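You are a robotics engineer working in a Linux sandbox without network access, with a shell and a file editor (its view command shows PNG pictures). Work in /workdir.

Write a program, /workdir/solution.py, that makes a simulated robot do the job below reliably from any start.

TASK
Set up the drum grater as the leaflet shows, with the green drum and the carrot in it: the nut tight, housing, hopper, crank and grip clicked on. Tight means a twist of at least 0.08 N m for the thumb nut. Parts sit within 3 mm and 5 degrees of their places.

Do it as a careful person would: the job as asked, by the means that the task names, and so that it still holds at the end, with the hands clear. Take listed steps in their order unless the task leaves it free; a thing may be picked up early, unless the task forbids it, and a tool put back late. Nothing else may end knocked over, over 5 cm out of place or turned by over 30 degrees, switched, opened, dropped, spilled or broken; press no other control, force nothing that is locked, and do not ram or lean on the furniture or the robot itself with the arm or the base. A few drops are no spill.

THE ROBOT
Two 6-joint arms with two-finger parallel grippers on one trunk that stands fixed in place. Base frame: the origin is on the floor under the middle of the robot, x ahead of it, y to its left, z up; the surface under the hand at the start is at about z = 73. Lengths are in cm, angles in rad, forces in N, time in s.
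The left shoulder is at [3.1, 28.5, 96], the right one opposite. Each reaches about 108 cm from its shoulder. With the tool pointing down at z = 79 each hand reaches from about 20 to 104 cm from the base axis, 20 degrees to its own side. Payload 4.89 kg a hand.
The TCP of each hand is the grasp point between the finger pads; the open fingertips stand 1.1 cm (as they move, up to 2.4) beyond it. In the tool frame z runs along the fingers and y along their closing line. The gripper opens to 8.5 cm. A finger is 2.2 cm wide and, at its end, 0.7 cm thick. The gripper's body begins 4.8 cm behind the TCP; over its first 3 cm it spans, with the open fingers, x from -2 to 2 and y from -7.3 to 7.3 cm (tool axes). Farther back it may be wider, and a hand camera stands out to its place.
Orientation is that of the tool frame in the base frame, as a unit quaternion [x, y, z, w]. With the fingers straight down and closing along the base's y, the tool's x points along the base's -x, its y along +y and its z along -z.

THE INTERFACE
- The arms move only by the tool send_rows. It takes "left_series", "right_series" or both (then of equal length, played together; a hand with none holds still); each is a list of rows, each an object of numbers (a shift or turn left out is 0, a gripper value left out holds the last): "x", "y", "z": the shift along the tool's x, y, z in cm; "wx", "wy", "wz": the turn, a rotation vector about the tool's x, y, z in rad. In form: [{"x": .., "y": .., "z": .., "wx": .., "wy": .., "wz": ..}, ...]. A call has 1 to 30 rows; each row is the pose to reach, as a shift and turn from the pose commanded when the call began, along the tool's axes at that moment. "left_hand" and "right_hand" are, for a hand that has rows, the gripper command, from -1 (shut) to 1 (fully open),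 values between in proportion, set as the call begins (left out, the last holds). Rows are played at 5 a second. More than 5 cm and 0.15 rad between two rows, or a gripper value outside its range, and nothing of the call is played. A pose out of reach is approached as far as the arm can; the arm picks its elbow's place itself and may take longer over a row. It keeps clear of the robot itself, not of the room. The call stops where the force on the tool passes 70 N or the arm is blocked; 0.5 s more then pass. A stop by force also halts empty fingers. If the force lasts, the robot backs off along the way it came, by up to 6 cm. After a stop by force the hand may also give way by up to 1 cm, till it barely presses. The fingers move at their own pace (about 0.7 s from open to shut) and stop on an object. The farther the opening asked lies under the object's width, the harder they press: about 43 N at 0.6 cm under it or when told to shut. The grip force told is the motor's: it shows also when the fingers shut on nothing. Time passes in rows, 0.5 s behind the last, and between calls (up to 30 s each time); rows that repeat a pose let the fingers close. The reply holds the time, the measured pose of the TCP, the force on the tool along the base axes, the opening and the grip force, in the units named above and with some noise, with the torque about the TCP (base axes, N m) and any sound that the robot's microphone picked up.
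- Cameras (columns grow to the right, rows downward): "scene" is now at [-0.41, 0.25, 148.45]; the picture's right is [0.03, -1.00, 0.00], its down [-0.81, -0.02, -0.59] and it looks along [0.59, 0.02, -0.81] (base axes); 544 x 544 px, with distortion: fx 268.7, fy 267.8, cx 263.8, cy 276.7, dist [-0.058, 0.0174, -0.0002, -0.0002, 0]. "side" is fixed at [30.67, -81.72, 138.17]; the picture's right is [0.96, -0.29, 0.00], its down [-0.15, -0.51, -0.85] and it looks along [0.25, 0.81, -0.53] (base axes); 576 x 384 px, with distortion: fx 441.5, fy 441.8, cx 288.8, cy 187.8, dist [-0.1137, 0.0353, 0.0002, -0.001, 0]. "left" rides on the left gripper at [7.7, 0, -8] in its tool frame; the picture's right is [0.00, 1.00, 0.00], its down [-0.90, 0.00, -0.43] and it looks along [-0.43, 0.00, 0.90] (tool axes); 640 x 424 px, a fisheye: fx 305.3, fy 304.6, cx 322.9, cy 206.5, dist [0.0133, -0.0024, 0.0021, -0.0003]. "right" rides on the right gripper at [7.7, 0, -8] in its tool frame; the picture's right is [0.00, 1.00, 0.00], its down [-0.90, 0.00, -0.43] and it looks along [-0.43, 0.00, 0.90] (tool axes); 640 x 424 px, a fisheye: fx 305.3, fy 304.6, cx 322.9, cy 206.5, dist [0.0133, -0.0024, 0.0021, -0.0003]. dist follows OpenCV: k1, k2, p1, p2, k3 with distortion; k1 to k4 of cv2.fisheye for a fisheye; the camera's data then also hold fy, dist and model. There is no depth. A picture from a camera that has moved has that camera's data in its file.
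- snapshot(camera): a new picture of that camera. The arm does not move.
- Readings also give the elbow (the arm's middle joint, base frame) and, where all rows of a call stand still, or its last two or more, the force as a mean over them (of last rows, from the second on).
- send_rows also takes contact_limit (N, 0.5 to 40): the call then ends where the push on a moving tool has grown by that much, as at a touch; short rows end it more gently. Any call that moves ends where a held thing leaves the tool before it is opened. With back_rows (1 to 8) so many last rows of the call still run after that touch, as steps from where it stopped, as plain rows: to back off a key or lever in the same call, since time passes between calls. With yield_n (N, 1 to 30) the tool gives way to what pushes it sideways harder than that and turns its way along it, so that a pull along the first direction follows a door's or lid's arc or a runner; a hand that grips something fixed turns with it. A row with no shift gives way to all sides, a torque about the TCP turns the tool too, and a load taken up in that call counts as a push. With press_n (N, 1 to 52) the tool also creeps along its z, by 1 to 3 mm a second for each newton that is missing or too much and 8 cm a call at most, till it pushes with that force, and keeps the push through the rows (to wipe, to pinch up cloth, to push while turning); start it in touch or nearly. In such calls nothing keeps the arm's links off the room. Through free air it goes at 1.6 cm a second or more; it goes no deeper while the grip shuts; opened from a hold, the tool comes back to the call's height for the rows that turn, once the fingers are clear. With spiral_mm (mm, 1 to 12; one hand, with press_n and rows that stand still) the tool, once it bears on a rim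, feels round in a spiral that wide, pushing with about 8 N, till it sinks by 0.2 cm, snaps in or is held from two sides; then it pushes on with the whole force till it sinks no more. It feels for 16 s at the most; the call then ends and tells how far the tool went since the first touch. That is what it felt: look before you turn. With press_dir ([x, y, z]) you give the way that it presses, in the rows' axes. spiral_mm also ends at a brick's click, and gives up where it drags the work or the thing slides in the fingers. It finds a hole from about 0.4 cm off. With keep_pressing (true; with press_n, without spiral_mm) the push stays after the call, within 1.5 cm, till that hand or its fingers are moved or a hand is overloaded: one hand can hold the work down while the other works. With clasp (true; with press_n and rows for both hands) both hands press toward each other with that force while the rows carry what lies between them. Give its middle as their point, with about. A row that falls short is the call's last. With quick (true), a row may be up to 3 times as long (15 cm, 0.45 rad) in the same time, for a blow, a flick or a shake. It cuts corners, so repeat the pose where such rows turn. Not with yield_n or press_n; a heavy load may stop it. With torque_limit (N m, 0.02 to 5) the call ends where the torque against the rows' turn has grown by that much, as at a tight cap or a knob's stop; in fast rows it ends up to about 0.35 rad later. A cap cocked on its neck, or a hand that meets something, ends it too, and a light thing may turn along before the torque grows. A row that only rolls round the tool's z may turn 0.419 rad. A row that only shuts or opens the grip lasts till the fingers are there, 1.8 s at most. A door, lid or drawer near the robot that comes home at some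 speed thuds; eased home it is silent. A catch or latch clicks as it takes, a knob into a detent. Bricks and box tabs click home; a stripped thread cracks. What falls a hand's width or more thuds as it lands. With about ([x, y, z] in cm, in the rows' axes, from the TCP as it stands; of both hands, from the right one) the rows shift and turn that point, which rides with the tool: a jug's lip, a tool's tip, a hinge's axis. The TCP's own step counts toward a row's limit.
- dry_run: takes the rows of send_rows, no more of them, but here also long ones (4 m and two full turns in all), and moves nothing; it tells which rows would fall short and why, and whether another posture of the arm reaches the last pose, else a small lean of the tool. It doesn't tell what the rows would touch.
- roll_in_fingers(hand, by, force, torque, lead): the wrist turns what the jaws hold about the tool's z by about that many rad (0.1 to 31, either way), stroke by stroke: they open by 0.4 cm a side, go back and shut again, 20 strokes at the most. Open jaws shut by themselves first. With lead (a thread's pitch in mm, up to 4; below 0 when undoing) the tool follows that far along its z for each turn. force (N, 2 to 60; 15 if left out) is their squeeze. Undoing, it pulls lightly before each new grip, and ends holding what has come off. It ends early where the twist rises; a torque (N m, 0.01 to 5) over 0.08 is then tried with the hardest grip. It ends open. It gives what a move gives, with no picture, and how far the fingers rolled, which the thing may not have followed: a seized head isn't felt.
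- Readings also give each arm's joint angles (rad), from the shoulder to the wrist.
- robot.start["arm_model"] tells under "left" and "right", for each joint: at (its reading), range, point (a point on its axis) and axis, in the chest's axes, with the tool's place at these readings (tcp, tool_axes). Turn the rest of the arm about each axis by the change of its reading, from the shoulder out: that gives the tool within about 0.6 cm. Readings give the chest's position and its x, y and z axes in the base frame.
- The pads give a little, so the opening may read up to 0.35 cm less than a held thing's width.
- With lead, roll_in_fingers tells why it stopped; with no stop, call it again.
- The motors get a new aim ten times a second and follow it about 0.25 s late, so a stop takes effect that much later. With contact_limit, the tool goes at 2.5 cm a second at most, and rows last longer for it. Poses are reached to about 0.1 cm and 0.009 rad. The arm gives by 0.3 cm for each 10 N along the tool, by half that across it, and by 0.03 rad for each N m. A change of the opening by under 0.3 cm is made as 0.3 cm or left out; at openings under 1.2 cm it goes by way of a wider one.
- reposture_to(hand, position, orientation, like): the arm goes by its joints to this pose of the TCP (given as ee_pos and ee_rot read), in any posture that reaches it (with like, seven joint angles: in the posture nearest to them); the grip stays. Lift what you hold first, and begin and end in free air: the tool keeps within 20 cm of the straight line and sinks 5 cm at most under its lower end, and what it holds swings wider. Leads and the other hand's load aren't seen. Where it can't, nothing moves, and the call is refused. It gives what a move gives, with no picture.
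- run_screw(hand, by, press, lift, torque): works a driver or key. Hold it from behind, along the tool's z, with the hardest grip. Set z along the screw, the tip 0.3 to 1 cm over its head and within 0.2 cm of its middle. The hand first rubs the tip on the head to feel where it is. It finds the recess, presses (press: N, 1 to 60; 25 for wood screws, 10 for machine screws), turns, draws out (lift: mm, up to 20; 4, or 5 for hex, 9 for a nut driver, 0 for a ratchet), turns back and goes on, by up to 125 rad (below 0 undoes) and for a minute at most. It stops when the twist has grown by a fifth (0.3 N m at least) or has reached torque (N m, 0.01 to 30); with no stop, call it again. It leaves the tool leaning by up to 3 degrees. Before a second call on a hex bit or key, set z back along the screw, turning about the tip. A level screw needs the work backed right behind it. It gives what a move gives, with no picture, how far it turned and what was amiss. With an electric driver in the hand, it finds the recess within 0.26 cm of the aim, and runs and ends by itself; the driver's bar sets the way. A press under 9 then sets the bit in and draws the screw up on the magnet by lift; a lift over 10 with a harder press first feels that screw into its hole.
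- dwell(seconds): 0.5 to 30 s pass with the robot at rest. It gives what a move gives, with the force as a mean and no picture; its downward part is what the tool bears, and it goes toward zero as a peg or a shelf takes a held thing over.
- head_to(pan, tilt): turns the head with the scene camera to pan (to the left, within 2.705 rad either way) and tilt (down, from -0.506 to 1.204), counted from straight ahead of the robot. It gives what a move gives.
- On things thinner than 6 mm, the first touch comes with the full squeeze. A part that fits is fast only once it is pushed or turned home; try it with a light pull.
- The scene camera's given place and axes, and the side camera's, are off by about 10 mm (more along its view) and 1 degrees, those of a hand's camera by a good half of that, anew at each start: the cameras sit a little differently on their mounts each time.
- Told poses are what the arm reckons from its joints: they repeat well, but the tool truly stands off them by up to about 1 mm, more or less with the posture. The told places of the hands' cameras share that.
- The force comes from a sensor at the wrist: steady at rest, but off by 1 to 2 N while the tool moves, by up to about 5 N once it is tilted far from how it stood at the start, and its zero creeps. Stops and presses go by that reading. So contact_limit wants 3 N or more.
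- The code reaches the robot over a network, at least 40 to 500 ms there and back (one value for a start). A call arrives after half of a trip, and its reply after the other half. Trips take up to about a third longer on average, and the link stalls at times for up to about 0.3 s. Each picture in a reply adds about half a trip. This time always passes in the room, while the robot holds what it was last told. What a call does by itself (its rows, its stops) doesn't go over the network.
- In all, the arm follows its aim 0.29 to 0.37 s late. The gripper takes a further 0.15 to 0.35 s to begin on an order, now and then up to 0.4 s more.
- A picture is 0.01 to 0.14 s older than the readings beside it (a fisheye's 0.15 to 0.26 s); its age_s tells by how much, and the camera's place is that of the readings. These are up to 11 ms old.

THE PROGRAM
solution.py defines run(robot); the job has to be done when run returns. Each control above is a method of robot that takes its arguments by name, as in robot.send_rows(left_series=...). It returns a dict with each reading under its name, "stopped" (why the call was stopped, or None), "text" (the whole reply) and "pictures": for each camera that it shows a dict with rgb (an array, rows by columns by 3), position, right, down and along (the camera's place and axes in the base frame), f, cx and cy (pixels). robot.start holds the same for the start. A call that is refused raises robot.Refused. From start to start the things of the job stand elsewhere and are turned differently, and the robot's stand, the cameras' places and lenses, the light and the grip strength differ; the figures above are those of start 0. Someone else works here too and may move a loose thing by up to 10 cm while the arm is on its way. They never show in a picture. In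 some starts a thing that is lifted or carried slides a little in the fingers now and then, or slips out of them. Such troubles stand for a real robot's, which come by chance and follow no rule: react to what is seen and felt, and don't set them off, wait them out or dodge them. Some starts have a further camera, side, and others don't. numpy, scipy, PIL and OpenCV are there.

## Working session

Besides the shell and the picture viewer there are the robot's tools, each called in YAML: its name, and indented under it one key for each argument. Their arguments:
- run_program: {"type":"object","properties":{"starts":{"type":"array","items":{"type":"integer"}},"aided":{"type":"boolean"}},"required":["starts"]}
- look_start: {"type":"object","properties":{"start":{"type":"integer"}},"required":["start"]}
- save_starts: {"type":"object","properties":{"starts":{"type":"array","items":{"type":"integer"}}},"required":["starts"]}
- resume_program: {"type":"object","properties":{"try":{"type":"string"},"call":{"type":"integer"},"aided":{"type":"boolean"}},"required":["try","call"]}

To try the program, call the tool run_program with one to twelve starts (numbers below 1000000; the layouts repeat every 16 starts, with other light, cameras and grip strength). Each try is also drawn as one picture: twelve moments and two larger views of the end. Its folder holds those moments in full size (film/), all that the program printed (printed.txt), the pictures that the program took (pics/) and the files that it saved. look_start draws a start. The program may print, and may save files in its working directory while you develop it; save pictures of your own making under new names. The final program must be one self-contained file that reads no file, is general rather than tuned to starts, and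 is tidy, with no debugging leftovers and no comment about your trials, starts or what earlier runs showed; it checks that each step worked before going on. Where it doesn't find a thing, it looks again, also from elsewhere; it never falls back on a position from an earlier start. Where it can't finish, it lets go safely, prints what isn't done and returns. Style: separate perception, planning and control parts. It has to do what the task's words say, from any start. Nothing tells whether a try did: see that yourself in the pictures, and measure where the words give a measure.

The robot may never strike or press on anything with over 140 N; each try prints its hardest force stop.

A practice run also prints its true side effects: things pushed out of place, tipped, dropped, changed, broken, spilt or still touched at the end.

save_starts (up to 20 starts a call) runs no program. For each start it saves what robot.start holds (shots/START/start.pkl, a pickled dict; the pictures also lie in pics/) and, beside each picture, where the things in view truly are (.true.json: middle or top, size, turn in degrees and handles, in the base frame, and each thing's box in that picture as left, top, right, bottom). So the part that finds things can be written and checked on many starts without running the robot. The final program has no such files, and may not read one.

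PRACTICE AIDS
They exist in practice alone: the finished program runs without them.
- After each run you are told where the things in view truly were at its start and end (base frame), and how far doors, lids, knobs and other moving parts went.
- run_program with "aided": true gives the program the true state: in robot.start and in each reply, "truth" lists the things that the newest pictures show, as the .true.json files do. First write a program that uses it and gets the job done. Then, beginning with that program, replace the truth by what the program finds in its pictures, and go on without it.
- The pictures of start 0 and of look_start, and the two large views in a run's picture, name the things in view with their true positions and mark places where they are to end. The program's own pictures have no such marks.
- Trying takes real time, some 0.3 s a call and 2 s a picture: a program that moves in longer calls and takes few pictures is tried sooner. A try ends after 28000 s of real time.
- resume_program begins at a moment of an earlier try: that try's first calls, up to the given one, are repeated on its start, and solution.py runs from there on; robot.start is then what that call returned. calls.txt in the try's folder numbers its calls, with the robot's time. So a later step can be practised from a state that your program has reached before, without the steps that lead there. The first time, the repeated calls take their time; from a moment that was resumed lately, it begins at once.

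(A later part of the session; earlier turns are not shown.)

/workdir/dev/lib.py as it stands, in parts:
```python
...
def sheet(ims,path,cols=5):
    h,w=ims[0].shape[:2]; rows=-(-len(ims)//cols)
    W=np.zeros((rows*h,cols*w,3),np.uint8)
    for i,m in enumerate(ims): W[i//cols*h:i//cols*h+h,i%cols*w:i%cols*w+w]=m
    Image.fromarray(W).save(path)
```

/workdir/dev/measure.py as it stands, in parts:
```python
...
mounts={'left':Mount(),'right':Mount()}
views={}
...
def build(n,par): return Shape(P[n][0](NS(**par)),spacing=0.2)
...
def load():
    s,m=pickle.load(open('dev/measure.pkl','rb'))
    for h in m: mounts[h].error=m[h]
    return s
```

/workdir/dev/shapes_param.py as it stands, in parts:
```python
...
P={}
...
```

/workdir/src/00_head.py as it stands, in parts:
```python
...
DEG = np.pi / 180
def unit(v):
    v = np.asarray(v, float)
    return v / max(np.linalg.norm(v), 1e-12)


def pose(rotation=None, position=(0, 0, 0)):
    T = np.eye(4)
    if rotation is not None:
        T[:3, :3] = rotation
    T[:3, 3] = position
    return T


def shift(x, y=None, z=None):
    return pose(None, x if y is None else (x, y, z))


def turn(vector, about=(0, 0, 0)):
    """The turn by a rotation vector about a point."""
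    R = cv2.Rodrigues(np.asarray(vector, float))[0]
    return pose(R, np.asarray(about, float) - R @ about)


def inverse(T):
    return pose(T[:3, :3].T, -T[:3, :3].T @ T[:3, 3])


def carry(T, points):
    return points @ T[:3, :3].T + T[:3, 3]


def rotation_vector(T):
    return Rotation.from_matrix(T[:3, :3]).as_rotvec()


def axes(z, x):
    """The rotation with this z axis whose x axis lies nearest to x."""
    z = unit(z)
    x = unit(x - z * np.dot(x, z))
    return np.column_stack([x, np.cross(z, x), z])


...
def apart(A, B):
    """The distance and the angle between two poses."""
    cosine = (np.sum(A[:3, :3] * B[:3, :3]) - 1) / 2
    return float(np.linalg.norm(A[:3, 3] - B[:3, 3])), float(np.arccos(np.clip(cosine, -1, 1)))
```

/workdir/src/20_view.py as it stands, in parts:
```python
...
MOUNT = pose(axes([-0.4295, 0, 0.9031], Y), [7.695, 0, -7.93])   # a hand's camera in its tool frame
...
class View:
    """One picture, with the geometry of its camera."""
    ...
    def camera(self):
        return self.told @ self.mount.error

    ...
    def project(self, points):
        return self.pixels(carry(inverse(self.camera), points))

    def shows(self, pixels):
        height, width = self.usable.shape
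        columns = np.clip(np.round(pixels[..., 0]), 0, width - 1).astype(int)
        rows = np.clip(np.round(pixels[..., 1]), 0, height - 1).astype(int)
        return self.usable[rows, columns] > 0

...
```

View /workdir/pics/o1.png

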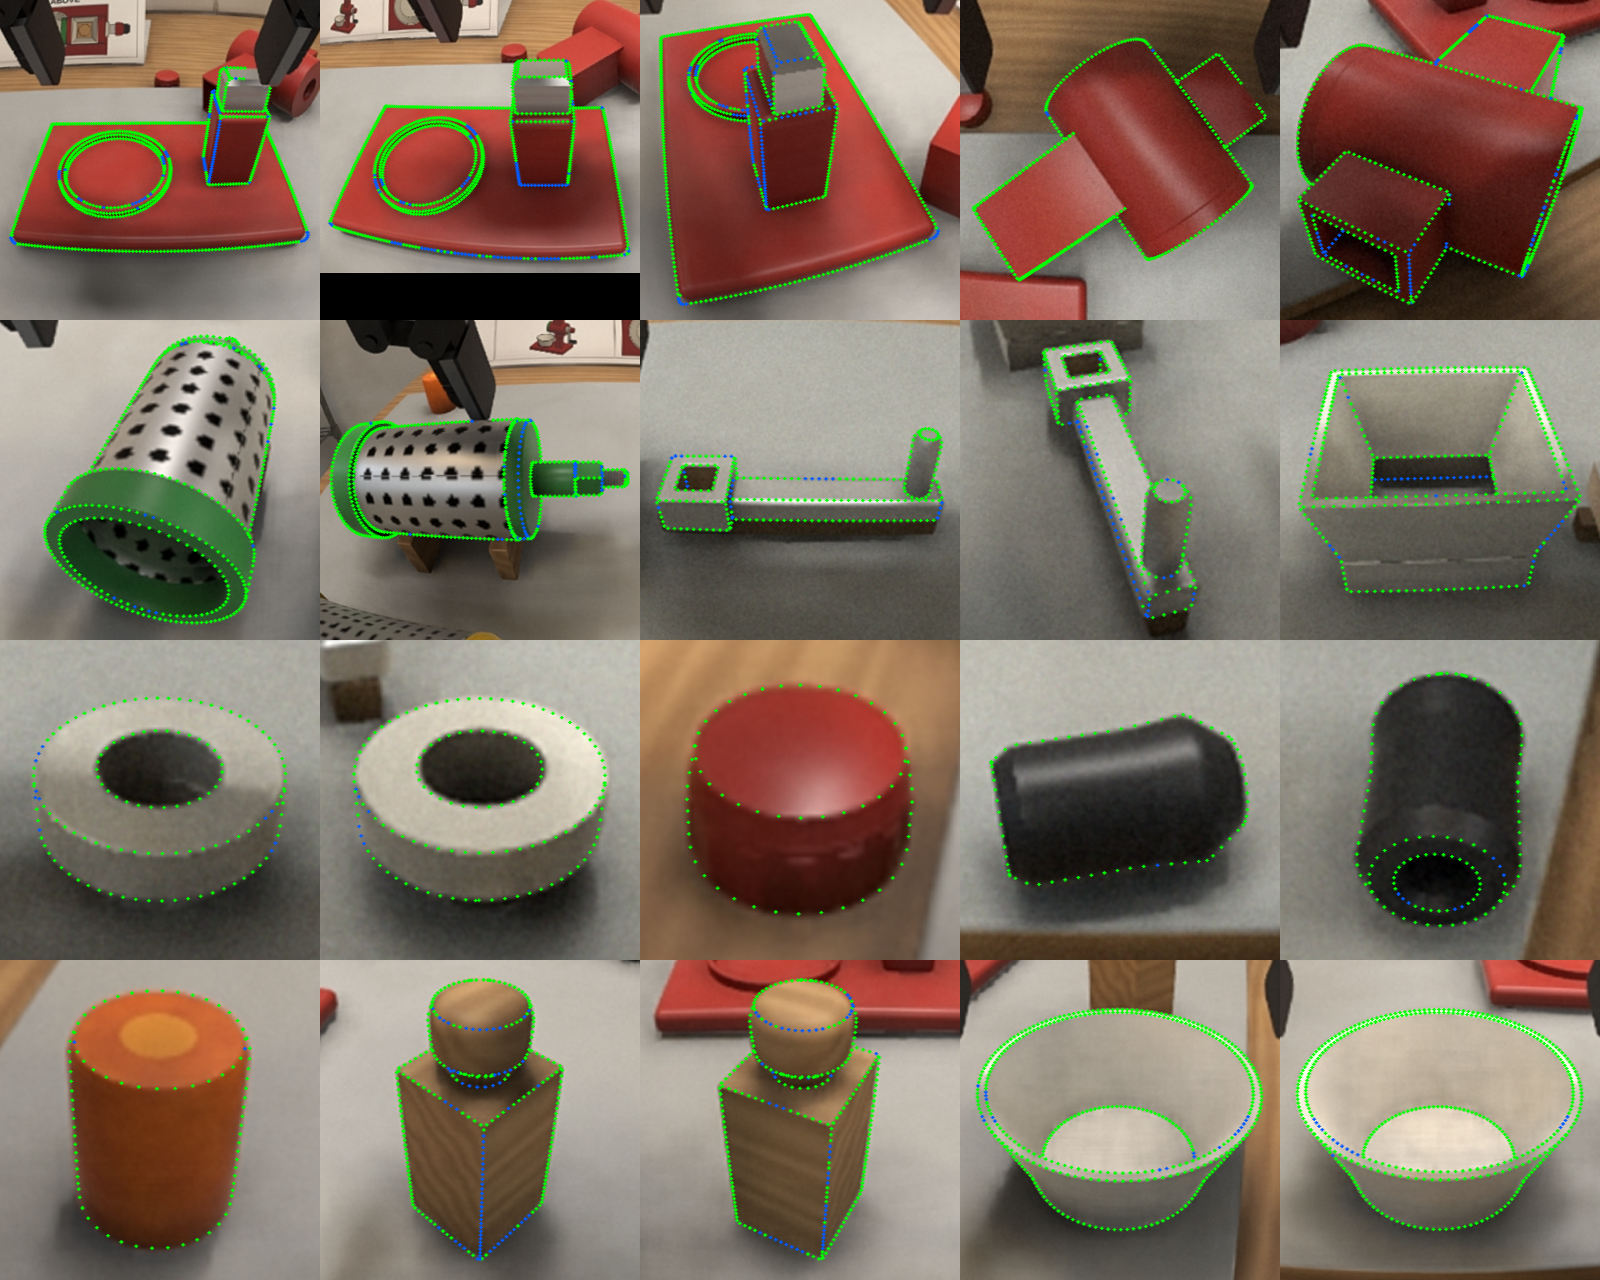

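```bash
cd /workdir; cat > src/40_kin.py <<'EOF'


# ---------------------------------------------------------------- planning

HANDS = ('left', 'right')


def other(hand):
    return HANDS[hand == 'left']


class Arm:
    """The kinematics of one six-joint arm. The left arm is the right one's mirror image."""

    def __init__(self, start, hand):
        model = start['arm_model'][hand]
        used = [0, 1, 3, 4, 5, 6]
        self.mirror = np.array([1.0, 1.0 if hand == 'right' else -1.0, 1.0])
        points = np.array(model['point'])[used] * self.mirror
        across = np.array([-np.sin(model['at'][0]), np.cos(model['at'][0]), 0])
        self.base = points[0] + np.array(start['chest position']) * self.mirror
        self.upper, self.fore = (np.linalg.norm(np.cross(points[i + 1] - points[i], across)) for i in (1, 2))
        self.aside = (points[4] - points[0]) @ across
        tcp, tool_z = np.array(model['tcp']) * self.mirror, np.array(model['tool_axes'][2]) * self.mirror
        self.hand = (tcp - points[4]) @ tool_z
        self.wrist = np.linalg.norm(tcp - self.hand * tool_z - points[4])
        self.low, self.high = np.array(model['range'])[used].T

    def forward(self, q):
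        """For rows of joint angles, the tool's poses and the points where the links meet."""
        q = np.atleast_2d(q)
        c, s = np.cos(q[:, 0]), np.sin(q[:, 0])
        ahead, across = np.column_stack([c, s, 0 * c]), np.column_stack([-s, c, 0 * c])

        def leaning(angle):
            return ahead * np.sin(angle)[:, None] + Z * np.cos(angle)[:, None]

        elbow = self.base + self.upper * leaning(q[:, 1])
        end = elbow + self.fore * leaning(q[:, 1] + q[:, 2])
        link = leaning(q[:, 1] + q[:, 2] - q[:, 3] + np.pi / 2)
        first = end + self.aside * across
        second = first + self.wrist * link
        z = across * np.cos(q[:, 4:5]) + np.cross(across, link) * np.sin(q[:, 4:5])
        x = -link * np.cos(q[:, 5:6]) - np.cross(z, link) * np.sin(q[:, 5:6])
        T = np.zeros((len(q), 4, 4))
        T[:, :3, 0], T[:, :3, 2], T[:, :3, 3] = x * self.mirror, z * self.mirror, (second + self.hand * z) * self.mirror
        T[:, :3, 1], T[:, 3, 3] = np.cross(T[:, :3, 2], T[:, :3, 0]), 1
        return T, np.stack([self.base + 0 * elbow, elbow, end, first, second], axis=1) * self.mirror

    def solve(self, T, wrist=1):
        """Joint angles for tool poses, with the wrist bent either way (1 or -1); NaN if out of reach."""
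        T = np.reshape(T, (-1, 4, 4))
        x, z = T[:, :3, 0] * self.mirror, T[:, :3, 2] * self.mirror
        second = T[:, :3, 3] * self.mirror - self.hand * z - self.base
        with np.errstate(invalid='ignore', divide='ignore'):
            pan = np.arctan2(second[:, 1], second[:, 0]) - np.arcsin(self.aside / np.hypot(second[:, 0], second[:, 1]))
            c, s = np.cos(pan), np.sin(pan)
            ahead, across = np.column_stack([c, s, 0 * c]), np.column_stack([-s, c, 0 * c])
            link = np.cross(z, across)
            link *= wrist / np.linalg.norm(link, axis=1, keepdims=True)
            first = second - self.wrist * link
            out, up = np.sum(first * ahead, axis=1), first[:, 2]
            elbow = np.arccos((out ** 2 + up ** 2 - self.upper ** 2 - self.fore ** 2) / (2 * self.upper * self.fore))
            lift = np.arctan2(out, up) - np.arctan2(self.fore * np.sin(elbow), self.upper + self.fore * np.cos(elbow))
            pitch = lift + elbow - np.arctan2(-link[:, 2], np.sum(link * ahead, axis=1))
            pitch = (pitch - self.low[3]) % (2 * np.pi) + self.low[3]
            bend = wrist * np.arccos(np.clip(np.sum(z * across, axis=1), -1, 1))
            roll = np.arctan2(-np.sum(x * np.cross(z, link), axis=1), -np.sum(x * link, axis=1))
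            q = np.column_stack([pan, lift, elbow, pitch, bend, roll])
            spare = np.array([0.05, 0.05, 0.2, 0.05, 0.05, 0.05])
            q[~np.all((q > self.low + spare) & (q < self.high - spare), axis=1)] = np.nan
        return q
EOF
cat > dev/base1.py <<'EOF'
import pickle,time
class R1:
    def __init__(s,robot):
        s.r=robot; s.last=robot.start; s.arm={h:Arm(robot.start,h) for h in HANDS}
    def T(s,h): return pose(Rotation.from_quat(s.last[h+'_ee_rot']).as_matrix(),s.last[h+'_ee_pos'])
    def q(s,h): return np.array(s.last[h+'_joint angles'])[[0,1,3,4,5,6]]
    def rows(s,h,Ts,**kw):
        while len(Ts):
            B=inverse(s.T(h)); part,Ts=Ts[:30],Ts[30:]
            rows=[dict(zip(['x','y','z','wx','wy','wz'],map(float,np.r_[(B@T)[:3,3],rotation_vector(B@T)]))) for T in part]
            s.last=s.r.send_rows(**{h+'_series':rows},**kw)
            if s.last['stopped']: break
        return s.last
    def line(s,h,T,step=4.,**kw):
        A=s.T(h); d,a=apart(A,T); n=int(max(1,np.ceil(d/step),np.ceil(a/.13))); w=rotation_vector(T@inverse(A))
        return s.rows(h,[pose(turn(w*k)[:3,:3]@A[:3,:3],A[:3,3]+k*(T[:3,3]-A[:3,3])) for k in np.arange(1,n+1)/n],**kw)
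    def joint(s,h,T,**kw):
        q1=s.arm[h].solve(T)[0]
        if np.isnan(q1).any(): print('unreachable'); return None
        q0=s.q(h); n=1
        while True:
            Ts=s.arm[h].forward(q0+np.linspace(0,1,n+1)[:,None]*(q1-q0))[0]
            st=np.array([apart(a,b) for a,b in zip(Ts,Ts[1:])])
            if st[:,0].max()<4.3 and st[:,1].max()<.13 and np.abs(q1-q0).max()/n<.15: break
            n+=1
        return s.rows(h,list(Ts[1:]),**kw)
    def grip(s,h,v):
        s.last=s.r.send_rows(**{h+'_series':[{'x':0}],h+'_hand':v}); return s.last
    def lookT(s,target,dirn,dist,down):
        along=unit(dirn); R=axes(along,np.cross(down,along))
        return pose(R,np.array(target)-along*dist)@inverse(MOUNT)
EOF
cat src/00_head.py src/20_view.py src/40_kin.py dev/base1.py > solution.py; cat >> solution.py <<'EOF'
def run(robot):
    a=R1(robot); out=[]
    for h in HANDS: print(h,apart(a.arm[h].forward(a.q(h))[0][0],a.T(h)),a.arm[h].solve(a.T(h)),a.q(h),vars(a.arm[h]))
    D=axes(-Z,-X)
    def snap(name,h):
        a.last=robot.send_rows(**{h+'_series':[{'x':0}]})
        out.append((name,h,{k:v for k,v in a.last.items() if k not in('pictures','text')},robot.snapshot(camera=h)['pictures'][h]))
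    home={'left':pose(D,[50,38,105]),'right':pose(D,[50,-40,105])}
    for h in HANDS: a.line(h,home[h])
    for h in HANDS:
        sg=1 if h=='left' else -1
        for az,el,d,c in ((0,15,34,(56,0,75)),(-60*sg,35,30,(56,0,75)),(60*sg,20,24,(56,0,75)),(0,40,22,(56,0,77)),(-90*sg,40,20,(56,0,77)),(0,20,17,(56,0,77)),(0,20,30,(52,25*sg,75)),(-40*sg,25,24,(50,25*sg,75))):
            hd=np.array([np.cos(az*DEG),np.sin(az*DEG),0]); dr=hd*np.sin(el*DEG)-Z*np.cos(el*DEG)
            T=a.lookT(c,dr,d,hd+Z)
            if a.joint(h,T): snap('far',h); print(h,az,el,d,np.round(apart(a.T(h),T),3))
        a.joint(h,home[h])
    # own fingers at several openings
    a.joint('right',pose(D,[42,-30,80]))
    for v in (1,.6,.2,-.2,-.6,-1):
        a.grip('right',v); snap('fingers','right'); print(v,a.last['right_finger_gap'])
    a.grip('right',1); a.joint('right',home['right'])
    # the right gripper seen by the left camera
    for roll,v in ((0,1),(90,1),(90,-1),(180,1)):
        a.grip('right',v)
        a.joint('right',pose(D,[50,-10,98])@turn(Z*roll*DEG*(-1 if roll<180 else -.95)))
        a.joint('left',a.lookT([50,-10,108],[.05,-1,-.15],30,-Z)); snap('gripper','left')
    a.joint('left',home['left']); a.joint('right',home['right'])
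    # level tool near the shaft
    T=pose(axes(Y,Z),[56.4,-20,96]); a.joint('right',T); print('level',np.round(apart(a.T('right'),T),4),a.q('right'),a.arm['right'].solve(T),a.last['right_force'])
    for p in ([56.4,-20,86.3],[56.4,-9,86.3],[56.4,-9,86.3]):
        T=pose(axes(Y,Z),p); a.line('right',T); print('level',np.round(apart(a.T('right'),T),4),a.q('right'),a.arm['right'].solve(T),a.last['right_force'],a.last['t'])
    snap('level','right'); robot.snapshot(camera='scene')
    for w in (X*.02,-X*.02,Y*.02,-Y*.02):
        T2=T@turn(w); a.line('right',T2); print('tilt',np.round(apart(a.T('right'),T2),4),a.q('right'),a.last['t'])
    a.line('right',pose(axes(Y,Z),[56.4,-20,96])); a.joint('right',home['right'])
    # push the post from the right
    a.grip('right',-1); a.joint('right',pose(D,[56.4,-8,90])); a.line('right',pose(D,[56.4,-6.5,79]))
    for i in range(12):
        a.line('right',shift(0,.25,0)@a.T('right'),contact_limit=20); print(a.last['right_ee_pos'],a.last['right_force'],a.last['stopped'])
        if np.linalg.norm(a.last['right_force'])>30: break
    a.line('right',pose(D,[56.4,-8,90]))
    pickle.dump(out,open('views.pkl','wb'))
EOF
```

```text
(no output)
```

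run_program:
  starts: [1]

```text
start 1: the program ran to its end; ended at 170 s after 114 calls; force stops 0; side effects: none; picture: runs/004_start1/film.png
truly, at the start (base frame, cm): catch bowl middle [38.6, 14.6, 76.2], turned -55.0 degrees; green grating drum middle [49.9, 29.6, 78.2], turned 107.0 degrees; white bush middle [53.0, -35.8, 75.0], turned 154.0 degrees; carrot piece middle [65.2, 38.8, 76.0], turned 52.0 degrees; wooden pusher middle [40.4, 4.3, 78.4], turned 62.0 degrees; grater housing middle [67.5, -8.3, 77.0], turned -145.0 degrees; grater crank middle [51.9, -28.1, 76.4], turned -90.0 degrees; thumb nut middle [71.8, 1.3, 73.9], turned -11.0 degrees; black crank grip middle [35.4, -18.8, 75.3], turned 102.0 degrees; grater hopper middle [52.2, -19.5, 76.0], turned 93.0 degrees; stock pot lid middle [85.4, -50.0, 94.4], turned -78.0 degrees; grater stand middle [56.4, 2.5, 78.6], turned -90.0 degrees; stock pot middle [85.4, -50.0, 82.6], turned -78.0 degrees; grey parts board middle [51.9, 3.0, 74.9], turned -90.0 degrees; yellow grating drum middle [40.4, 29.6, 78.2], turned 169.0 degrees; grater leaflet middle [87.5, 24.6, 86.3], turned -92.0 degrees
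truly, at the end (base frame, cm): catch bowl middle [38.6, 14.6, 76.2], turned -55.0 degrees; green grating drum middle [49.9, 29.6, 78.2], turned 123.0 degrees; white bush middle [53.0, -35.8, 75.0], turned 154.0 degrees; carrot piece middle [65.2, 38.8, 76.0], turned 52.0 degrees; wooden pusher middle [40.4, 4.3, 78.4], turned 62.0 degrees; grater housing middle [67.5, -8.3, 77.0], turned -145.0 degrees; grater crank middle [51.9, -28.1, 76.4], turned -90.0 degrees; thumb nut middle [71.8, 1.3, 73.9], turned -11.0 degrees; black crank grip middle [35.4, -18.8, 75.3], turned 102.0 degrees; grater hopper middle [52.2, -19.5, 76.0], turned 93.0 degrees; grater stand middle [56.4, 2.5, 78.6], turned -90.0 degrees; grey parts board middle [51.9, 3.0, 74.9], turned -90.0 degrees; yellow grating drum middle [40.4, 29.6, 78.2], turned 171.0 degrees; grater leaflet middle [87.5, 24.6, 86.3], turned -92.0 degrees
base': array([  6.01, -41.99,  96.  ]), 'upper': np.float64(42.49587904069817), 'fore': np.float64(39.198902648937306), 'aside': np.float64(13.395671803551053), 'hand': np.float64(24.207682), 'wrist': np.float64(10.00309596000327), 'low': array([-2.96706, -1.65806,  0.03491, -1.15192, -2.96706, -3.05433]), 'high': array([2.96706, 1.95477, 2.86234, 4.76475, 2.96706, 3.05433])}
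right (0.06501355290245985, 0.0016913454517491413) [[-0.16509184  0.25805636  1.65473535  1.91214618  1.56684878 -0.15909313]] [-0.166  0.258  1.655  1.911  1.567 -0.159] {'mirror': array([1., 1., 1.]), 'base': array([  6.01, -42.01,  96.  ]), 'upper': np.float64(42.49663418535045), 'fore': np.float64(39.19676899890525), 'aside': np.float64(13.399956375225875), 'hand': np.float64(24.20789), 'wrist': np.float64(10.001052397963415), 'low': array([-2.96706, -1.65806,  0.03491, -1.15192, -2.96706, -3.05433]), 'high': array([2.96706, 1.95477, 2.86234, 4.76475, 2.96706, 3.05433])}
left 0 15 34 [0.064 0.005]
left -60 35 30 [0.051 0.006]
left 60 20 24 [0.074 0.003]
left 0 40 22 [0.059 0.006]
left -90 40 20 [0.056 0.003]
left 0 20 17 [0.056 0.002]
left 0 20 30 [0.106 0.004]
left -40 25 24 [0.059 0.005]
right 0 15 34 [0.137 0.005]
right 60 35 30 [0.058 0.003]
right -60 20 24 [0.031 0.003]
right 0 40 22 [0.073 0.006]
right 90 40 20 [0.032 0.008]
right 0 20 17 [0.082 0.005]
right 0 20 30 [0.128 0.003]
right 40 25 24 [0.062 0.007]
1 8.52
0.6 6.84
0.2 5.12
-0.2 3.45
-0.6 1.72
-1 0.0
level [0.0447 0.0028] [-0.312  0.506  1.833  0.761  0.314 -0.007] [[-0.31249118  0.50207519  1.83746534  0.7687442   0.31249118 -0.        ]] [-1.1, -0.7, 1.0]
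level [0.0949 0.004 ] [-0.314  0.686  1.873  0.983  0.309 -0.003] [[-0.31249118  0.68485821  1.8686987   0.98276058  0.31249118 -0.        ]] [-1.2, -0.2, 0.9] 145.5
level [0.0424 0.0017] [-0.093  0.691  1.852  0.991  0.093  0.019] [[-0.09211602  0.6950415   1.84596519  0.97021037  0.09211602 -0.        ]] [-0.8, -0.8, 0.9] 146.9
level [0.0436 0.0028] [-0.093  0.691  1.854  0.993  0.091  0.021] [[-0.09211602  0.6950415   1.84596519  0.97021037  0.09211602 -0.        ]] [-0.6, -0.7, 0.9] 147.9
tilt [0.0548 0.0017] [-0.091  0.698  1.838  0.981  0.11   0.019] 150.3
tilt [0.1082 0.0059] [-0.093  0.707  1.833  0.888  0.077 -0.08 ] 151.3
tilt [0.1005 0.0063] [-0.091  0.726  1.794  0.798  0.093 -0.154] 152.4
tilt [0.0632 0.0075] [-0.093  0.667  1.897  1.168  0.098  0.176] 153.8
[56.58, -6.57, 79.8] [-3.6, -15.5, 20.3] None
[56.59, -6.55, 79.78] [-4.6, -22.6, 21.4] None
```

```bash
cd /workdir; head -c 1500 runs/004_start1/printed.txt
```

```text
left (0.07363004103517941, 0.0012070541981923691) [[0.29851837 0.2514711  1.56050298 1.81006253 1.57020812 0.29851781]] [0.298 0.251 1.56  1.81  1.571 0.298] {'mirror': array([ 1., -1.,  1.]), 'base': array([  6.01, -41.99,  96.  ]), 'upper': np.float64(42.49587904069817), 'fore': np.float64(39.198902648937306), 'aside': np.float64(13.395671803551053), 'hand': np.float64(24.207682), 'wrist': np.float64(10.00309596000327), 'low': array([-2.96706, -1.65806,  0.03491, -1.15192, -2.96706, -3.05433]), 'high': array([2.96706, 1.95477, 2.86234, 4.76475, 2.96706, 3.05433])}
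right (0.06501355290245985, 0.0016913454517491413) [[-0.16509184  0.25805636  1.65473535  1.91214618  1.56684878 -0.15909313]] [-0.166  0.258  1.655  1.911  1.567 -0.159] {'mirror': array([1., 1., 1.]), 'base': array([  6.01, -42.01,  96.  ]), 'upper': np.float64(42.49663418535045), 'fore': np.float64(39.19676899890525), 'aside': np.float64(13.399956375225875), 'hand': np.float64(24.20789), 'wrist': np.float64(10.001052397963415), 'low': array([-2.96706, -1.65806,  0.03491, -1.15192, -2.96706, -3.05433]), 'high': array([2.96706, 1.95477, 2.86234, 4.76475, 2.96706, 3.05433])}
left 0 15 34 [0.064 0.005]
left -60 35 30 [0.051 0.006]
left 60 20 24 [0.074 0.003]
left 0 40 22 [0.059 0.006]
left -90 40 20 [0.056 0.003]
left 0 20 17 [0.056 0.002]
left 0 20 30 [0.106 0.004]
left -40 25 24 [0.059 0.005]
right 0 15 34 [0.137 0.005]
right 60 35 30 [0.058 0.003]
right -60 20 24 [0.031 0.003]
right 0 40 22 [0.073 0.006]
right 9
```

```bash
cd /workdir; export OPENBLAS_NUM_THREADS=1; cat > dev/m3.py <<'EOF'
exec(open('/workdir/dev/measure.py').read())
S,m=pickle.load(open('dev/measure2.pkl','rb'))
for h in m: mounts[h].error=m[h]
V2=pickle.load(open('runs/004_start1/views.pkl','rb'))
far=[]
for n,h,st,p in V2:
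    if n=='far':
        v=View(p,mounts[h]); v.hand=h; v.usable[255:,:225]=0; v.usable[255:,415:]=0; v.usable[385:]=0; far.append(v)
for n in S:
    c=carry(S[n]['T'],build(n,S[n]['par']).centre)
    for v in far:
        px=v.project(c)
        if 90<px[0]<550 and 40<px[1]<330 and v.shows(px): views[n].append(v)
    print(n,len(views[n]),end=';')
def setp(n,**k): P[n][1].update(k); S[n]['par'].update(k)
setp('housing',ca=2.0,ci=1.7,ri=2.7); setp('bush',rn=1.15); setp('crank',z0=0.0); setp('hopper',zn=1.2)
for n in S: P[n][1].update(S[n]['par'])
fx=dict(housing=('ci','ri','xe'),bush=('rn',),crank=('z0',))
joint(S,list(S),[4,4,3,3,3,2.5,2.5,2.5]+[2]*15+[1.5]*15+[1.2]*10+[1]*10,sig=0.5,fixed=fx)
pickle.dump((S,{h:m.error for h,m in mounts.items()}),open('dev/measure3.pkl','wb'))
ims=[cv2.resize(p['rgb'],(640,424)) for n,h,st,p in V2 if n=='gripper']+[p['rgb'] for n,h,st,p in V2 if n=='fingers'][::2]+[p['rgb'] for n,h,st,p in V2 if n=='fingers'][-1:]+[p['rgb'] for n,h,st,p in V2 if n=='level']
sheet(ims,'pics/o1.png',3)
EOF
time python3 dev/m3.py | sed 's/\] \[/]\n   [/' | grep -v '^[a-z]* \[0' | tail -30
```

```text
stand 23;housing 13;drum 12;bush 7;crank 9;nut 12;grip 7;hopper 10;carrot 6;pusher 12;bowl 11;stand [0.58 0.64 0.68 0.62 0.62 0.65 0.57 0.63 0.65 0.58 0.77 0.78 0.71 0.69 0.75 0.67 0.62 0.75 0.63 0.59 0.58 0.51 0.63]
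   [56.325 -1.984 74.2  ] {'cx': -4.48, 'a': 8.95, 'b': 5.46, 'z0': 0.15, 'z1': 1.55, 'r': 0.47, 'rx': -7.48, 'ri': 3.29, 'ro': 3.65, 'rz': 1.87, 'pa': 1.39, 'pb': 1.29, 'pz': 6.89, 'ta': 1.2, 'tb': 0.79, 'tz': 8.51, 'c': 0.18, 'top': 8.82}
   [68.516 -9.335 77.083] {'ro': 3.02, 'ri': 2.7, 'x0': -4.0, 'x1': 4.47, 'xe': 3.65, 'rh': 1.24, 'ca': 1.98, 'ci': 1.7, 'ct': 8.24, 'sa': 1.83, 'sb': 1.41, 'sai': 1.39, 'sbi': 0.98, 'sz': -5.22, 'sx': 0.47}
   [49.836 35.964 78.117] {'fr': 2.88, 'fi': 2.41, 'fz': 1.21, 'r': 2.59, 'ez': 8.18, 'er': 2.53, 'e1': 8.79, 'sr': 0.73, 'sz': 10.6, 'q': 0.5, 'qz': 11.65, 'tr': 0.37, 'tz': 12.79}
   [ 53.047 -35.738  74.207] {'ro': 1.59, 'ri': 0.79, 'rn': 1.15, 'zf': 0.68, 'h': 1.44}
   [ 51.921 -24.926  74.946] {'a': 0.98, 'q': 0.55, 'h': 1.1, 'w': 0.5, 'z0': 0.0, 'z1': 0.62, 'L': 7.18, 'px': 6.4, 'pr': 0.37, 'pz': 2.7}
   [71.742  1.289 72.998] {'r0': 1.4, 'r': 1.42, 'z1': 0.15, 'z2': 0.86, 'rt': 1.3, 'h': 1.49}
   [ 35.097 -16.946  75.11 ] {'ri': 0.54, 'r0': 0.83, 'r1': 1.03, 'z1': 0.31, 'rm': 1.01, 'r2': 1.1, 'z2': 2.88, 'r3': 0.69, 'h': 3.52}
   [ 52.22  -19.428  74.182] {'s': 2.37, 'si': 2.06, 'zs': 1.4, 't': 2.89, 'ti': 2.64, 'h': 3.45, 'n': 1.74, 'zn': 1.09}
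   [65.158 38.752 74.196] {'r0': 1.4, 'r1': 1.41, 'r2': 1.44, 'r3': 1.35, 'h': 3.5}
   [40.335  4.326 74.236] {'a': 1.59, 'z': 6.09, 'rn': 0.8, 'r1': 1.25, 'r2': 1.31, 'r3': 1.32, 'r4': 1.22, 'r5': 0.77, 'h': 8.43}
   [38.532 14.589 74.205] {'r0': 3.13, 'r1': 3.59, 'z1': 1.6, 'ro': 4.5, 'ri': 4.22, 'h': 3.96, 'rb': 2.79, 'zb': 0.36}
left [ 0.278  0.185 -0.649]
   [-0.463  0.562  0.168]
   [-0.686 -0.124 -0.411]
real	0m20.039s
user	0m19.514s
sys	0m0.468s
```

View /workdir/pics/o1.png

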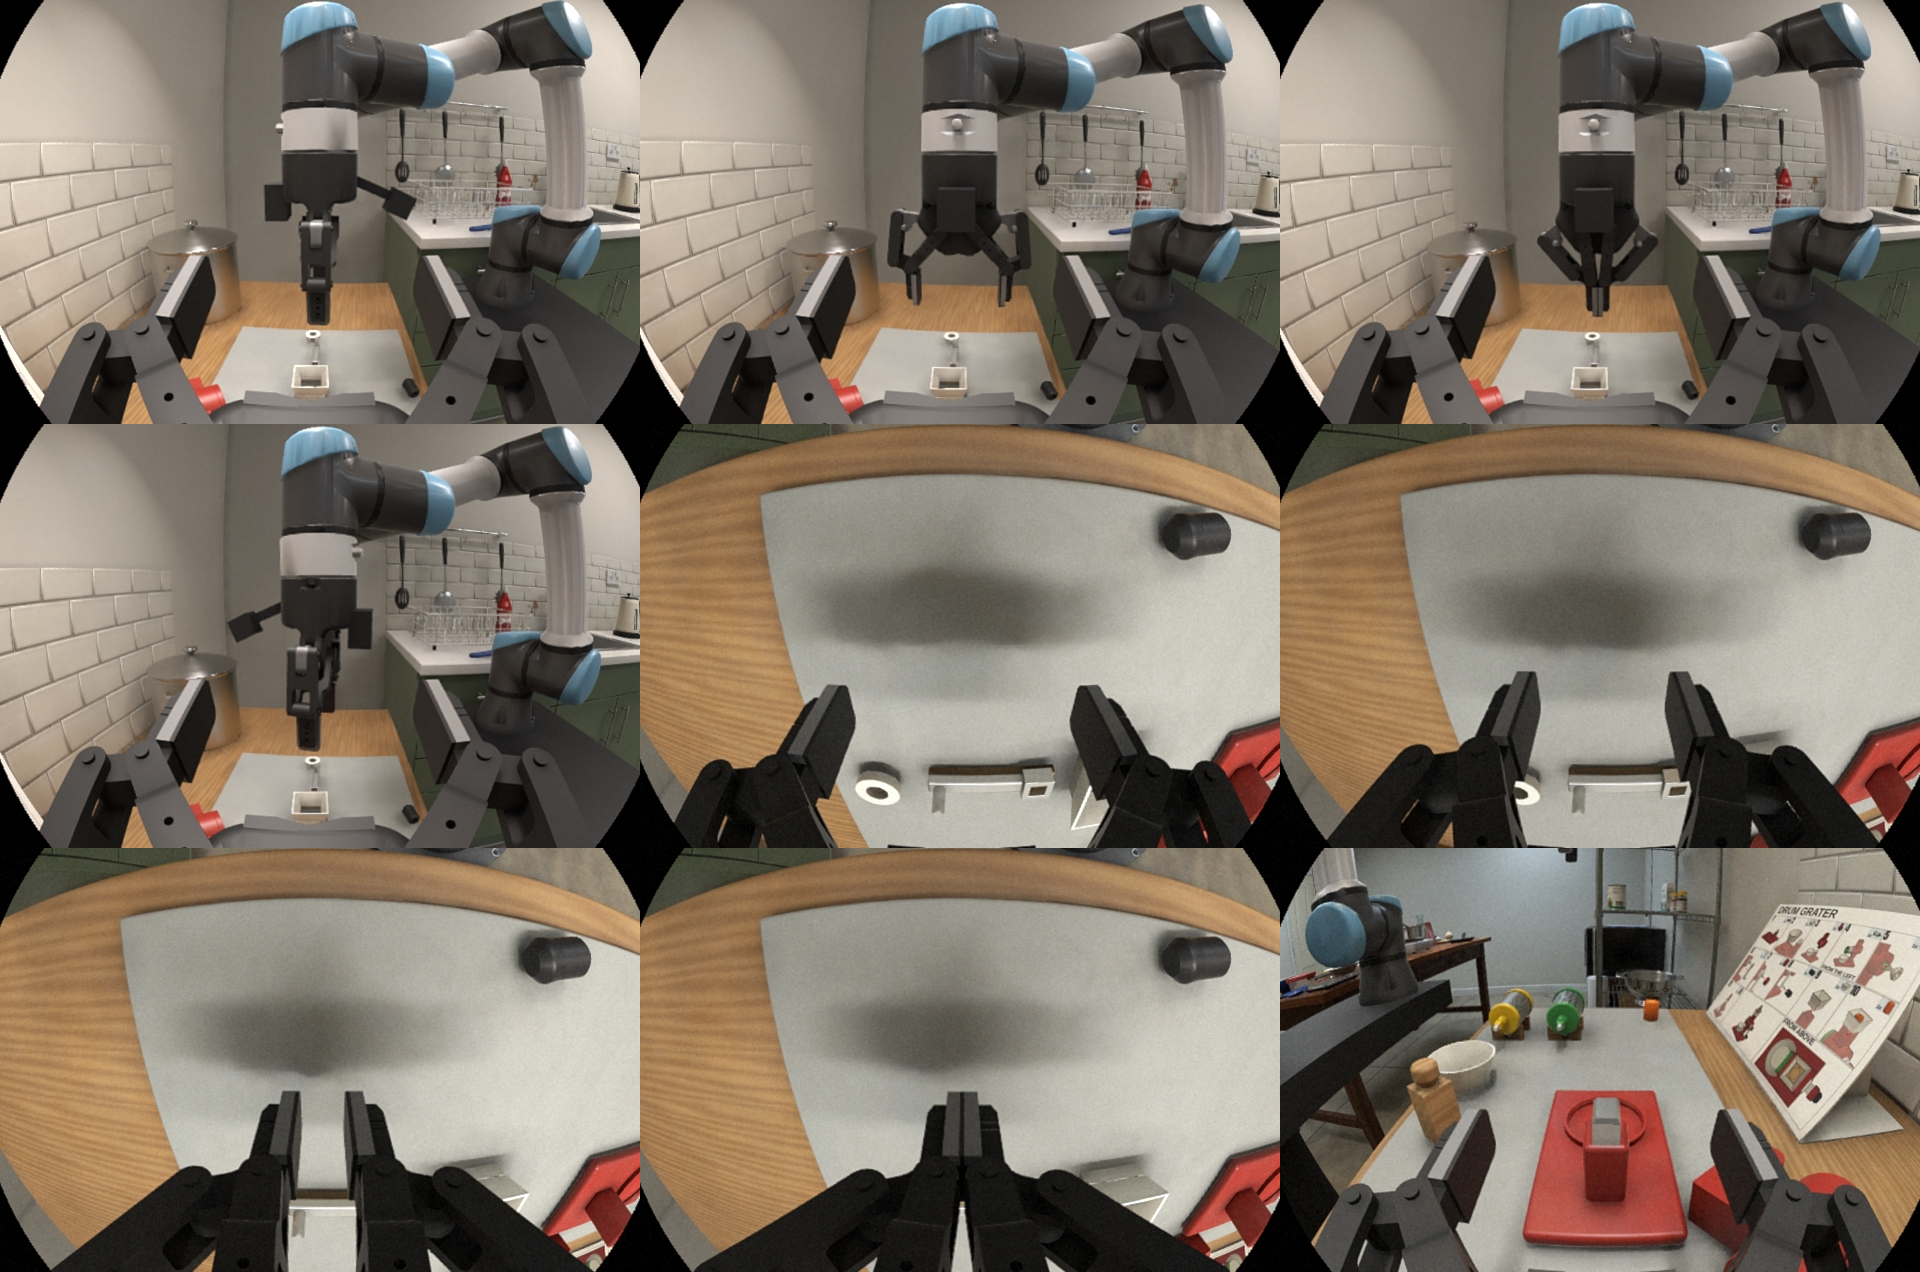

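```bash
cd /workdir; export OPENBLAS_NUM_THREADS=1; cat > dev/m4.py <<'EOF'
exec(open('/workdir/dev/measure.py').read())
S,m=pickle.load(open('dev/measure3.pkl','rb'))
for h in m: mounts[h].error=m[h]
V2=pickle.load(open('runs/004_start1/views.pkl','rb'))
ims=[]
for i,(n,h,st,p) in enumerate([x for x in V2 if x[0]=='gripper'][:3]):
    v=View(p,mounts[h]); T=pose(Rotation.from_quat(st['right_ee_rot']).as_matrix(),st['right_ee_pos'])
    k=24; u,w=np.meshgrid(np.arange(-12*k,13*k)/k,np.arange(-32*k,4*k)/k)
    Pn=np.stack([u,0*u,w],-1) if i==0 else np.stack([0*u,u,w],-1)
    px=v.project(carry(T,Pn)).astype(np.float32)
    im=cv2.remap(v.rgb,px,None,cv2.INTER_CUBIC); im=(255*(im/255.)**.6).astype(np.uint8)
    for a in range(-12,13,2): cv2.line(im,((a+12)*k,0),((a+12)*k,36*k),(0,200,0) if a else (255,0,0),1); cv2.putText(im,str(a),((a+12)*k+2,36*k-4),0,.45,(255,0,0))
    for a in range(-32,4,2): cv2.line(im,(0,(a+32)*k),(25*k,(a+32)*k),(0,200,0) if a else (255,0,0),1); cv2.putText(im,str(a),(2,(a+32)*k-2),0,.45,(255,0,0))
    ims.append(im); print(carry(inverse(T),v.camera[:3,3]))
sheet(ims,'pics/o1.png',3)
far=[]
for n,h,st,p in V2:
    if n=='far':
        v=View(p,mounts[h]); v.hand=h; v.usable[255:,:225]=0; v.usable[255:,415:]=0; v.usable[385:]=0; far.append(v)
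for n in S:
    c=carry(S[n]['T'],build(n,S[n]['par']).centre)
    for v in far:
        px=v.project(c)
        if 90<px[0]<550 and 40<px[1]<330 and v.shows(px): views[n].append(v)
for n in S:
    dz=.08 if views[n][0].hand=='left' else .15
    if S[n].get('z') is not None and n!='pusher':
        S[n]['z']-=dz; S[n]['T'][2,3]-=dz
        if n=='crank': dz=.1
        for k in S[n]['par']:
            if k in ('z0','z1','z2','rz','pz','tz','top','h','zf','zs','zn','zb') and not (n=='crank' and k=='z0'): S[n]['par'][k]+=dz
    P[n][1].update(S[n]['par'])
fx=dict(housing=('ci','ri','xe'),bush=('rn',),crank=('z0',))
joint(S,list(S),[1.2]*8+[1]*10,sig=0.3,fixed=fx)
EOF
time python3 dev/m4.py | sed 's/\[0\.[0-9. ]*\] \[\(.*\] {\)/[\1/' | tail -30
```

```text
[  1.63   30.368 -14.343]
[-30.394   1.653 -14.113]
[-30.373   1.903 -14.377]
stand [56.324 -1.984 74.12 ] {'cx': -4.48, 'a': 8.95, 'b': 5.46, 'z0': 0.23, 'z1': 1.62, 'r': 0.47, 'rx': -7.48, 'ri': 3.3, 'ro': 3.65, 'rz': 1.95, 'pa': 1.39, 'pb': 1.29, 'pz': 6.96, 'ta': 1.2, 'tb': 0.79, 'tz': 8.58, 'c': 0.18, 'top': 8.89}
housing [68.512 -9.335 77.073] {'ro': 3.02, 'ri': 2.7, 'x0': -4.01, 'x1': 4.47, 'xe': 3.65, 'rh': 1.24, 'ca': 1.98, 'ci': 1.7, 'ct': 8.24, 'sa': 1.83, 'sb': 1.4, 'sai': 1.4, 'sbi': 0.98, 'sz': -5.22, 'sx': 0.47}
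drum [49.835 35.964 78.111] {'fr': 2.87, 'fi': 2.41, 'fz': 1.21, 'r': 2.59, 'ez': 8.18, 'er': 2.53, 'e1': 8.79, 'sr': 0.73, 'sz': 10.6, 'q': 0.5, 'qz': 11.65, 'tr': 0.37, 'tz': 12.79}
bush [ 53.045 -35.739  74.051] {'ro': 1.59, 'ri': 0.79, 'rn': 1.15, 'zf': 0.82, 'h': 1.58}
crank [ 51.924 -24.925  74.846] {'a': 0.97, 'q': 0.55, 'h': 1.18, 'w': 0.49, 'z0': 0.0, 'z1': 0.7, 'L': 7.17, 'px': 6.4, 'pr': 0.37, 'pz': 2.78}
nut [71.741  1.289 72.921] {'r0': 1.36, 'r': 1.42, 'z1': 0.22, 'z2': 0.93, 'rt': 1.3, 'h': 1.56}
grip [ 35.097 -16.946  75.092] {'ri': 0.54, 'r0': 0.83, 'r1': 1.03, 'z1': 0.3, 'rm': 1.02, 'r2': 1.1, 'z2': 2.88, 'r3': 0.69, 'h': 3.52}
hopper [ 52.217 -19.43   74.062] {'s': 2.33, 'si': 2.14, 'zs': 1.32, 't': 2.9, 'ti': 2.64, 'h': 3.56, 'n': 1.74, 'zn': 1.19}
carrot [65.155 38.748 74.122] {'r0': 1.36, 'r1': 1.41, 'r2': 1.44, 'r3': 1.36, 'h': 3.57}
pusher [40.334  4.327 74.235] {'a': 1.59, 'z': 6.08, 'rn': 0.8, 'r1': 1.25, 'r2': 1.31, 'r3': 1.32, 'r4': 1.22, 'r5': 0.76, 'h': 8.43}
bowl [38.532 14.588 74.127] {'r0': 3.09, 'r1': 3.67, 'z1': 1.9, 'ro': 4.5, 'ri': 4.22, 'h': 4.03, 'rb': 2.79, 'zb': 0.43}
left [ 0.278  0.18  -0.643] [-0.466  0.562  0.168]
right [0.049 0.037 0.594] [-0.712 -0.118 -0.41 ]
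real	0m6.721s
user	0m6.288s
sys	0m0.436s
```

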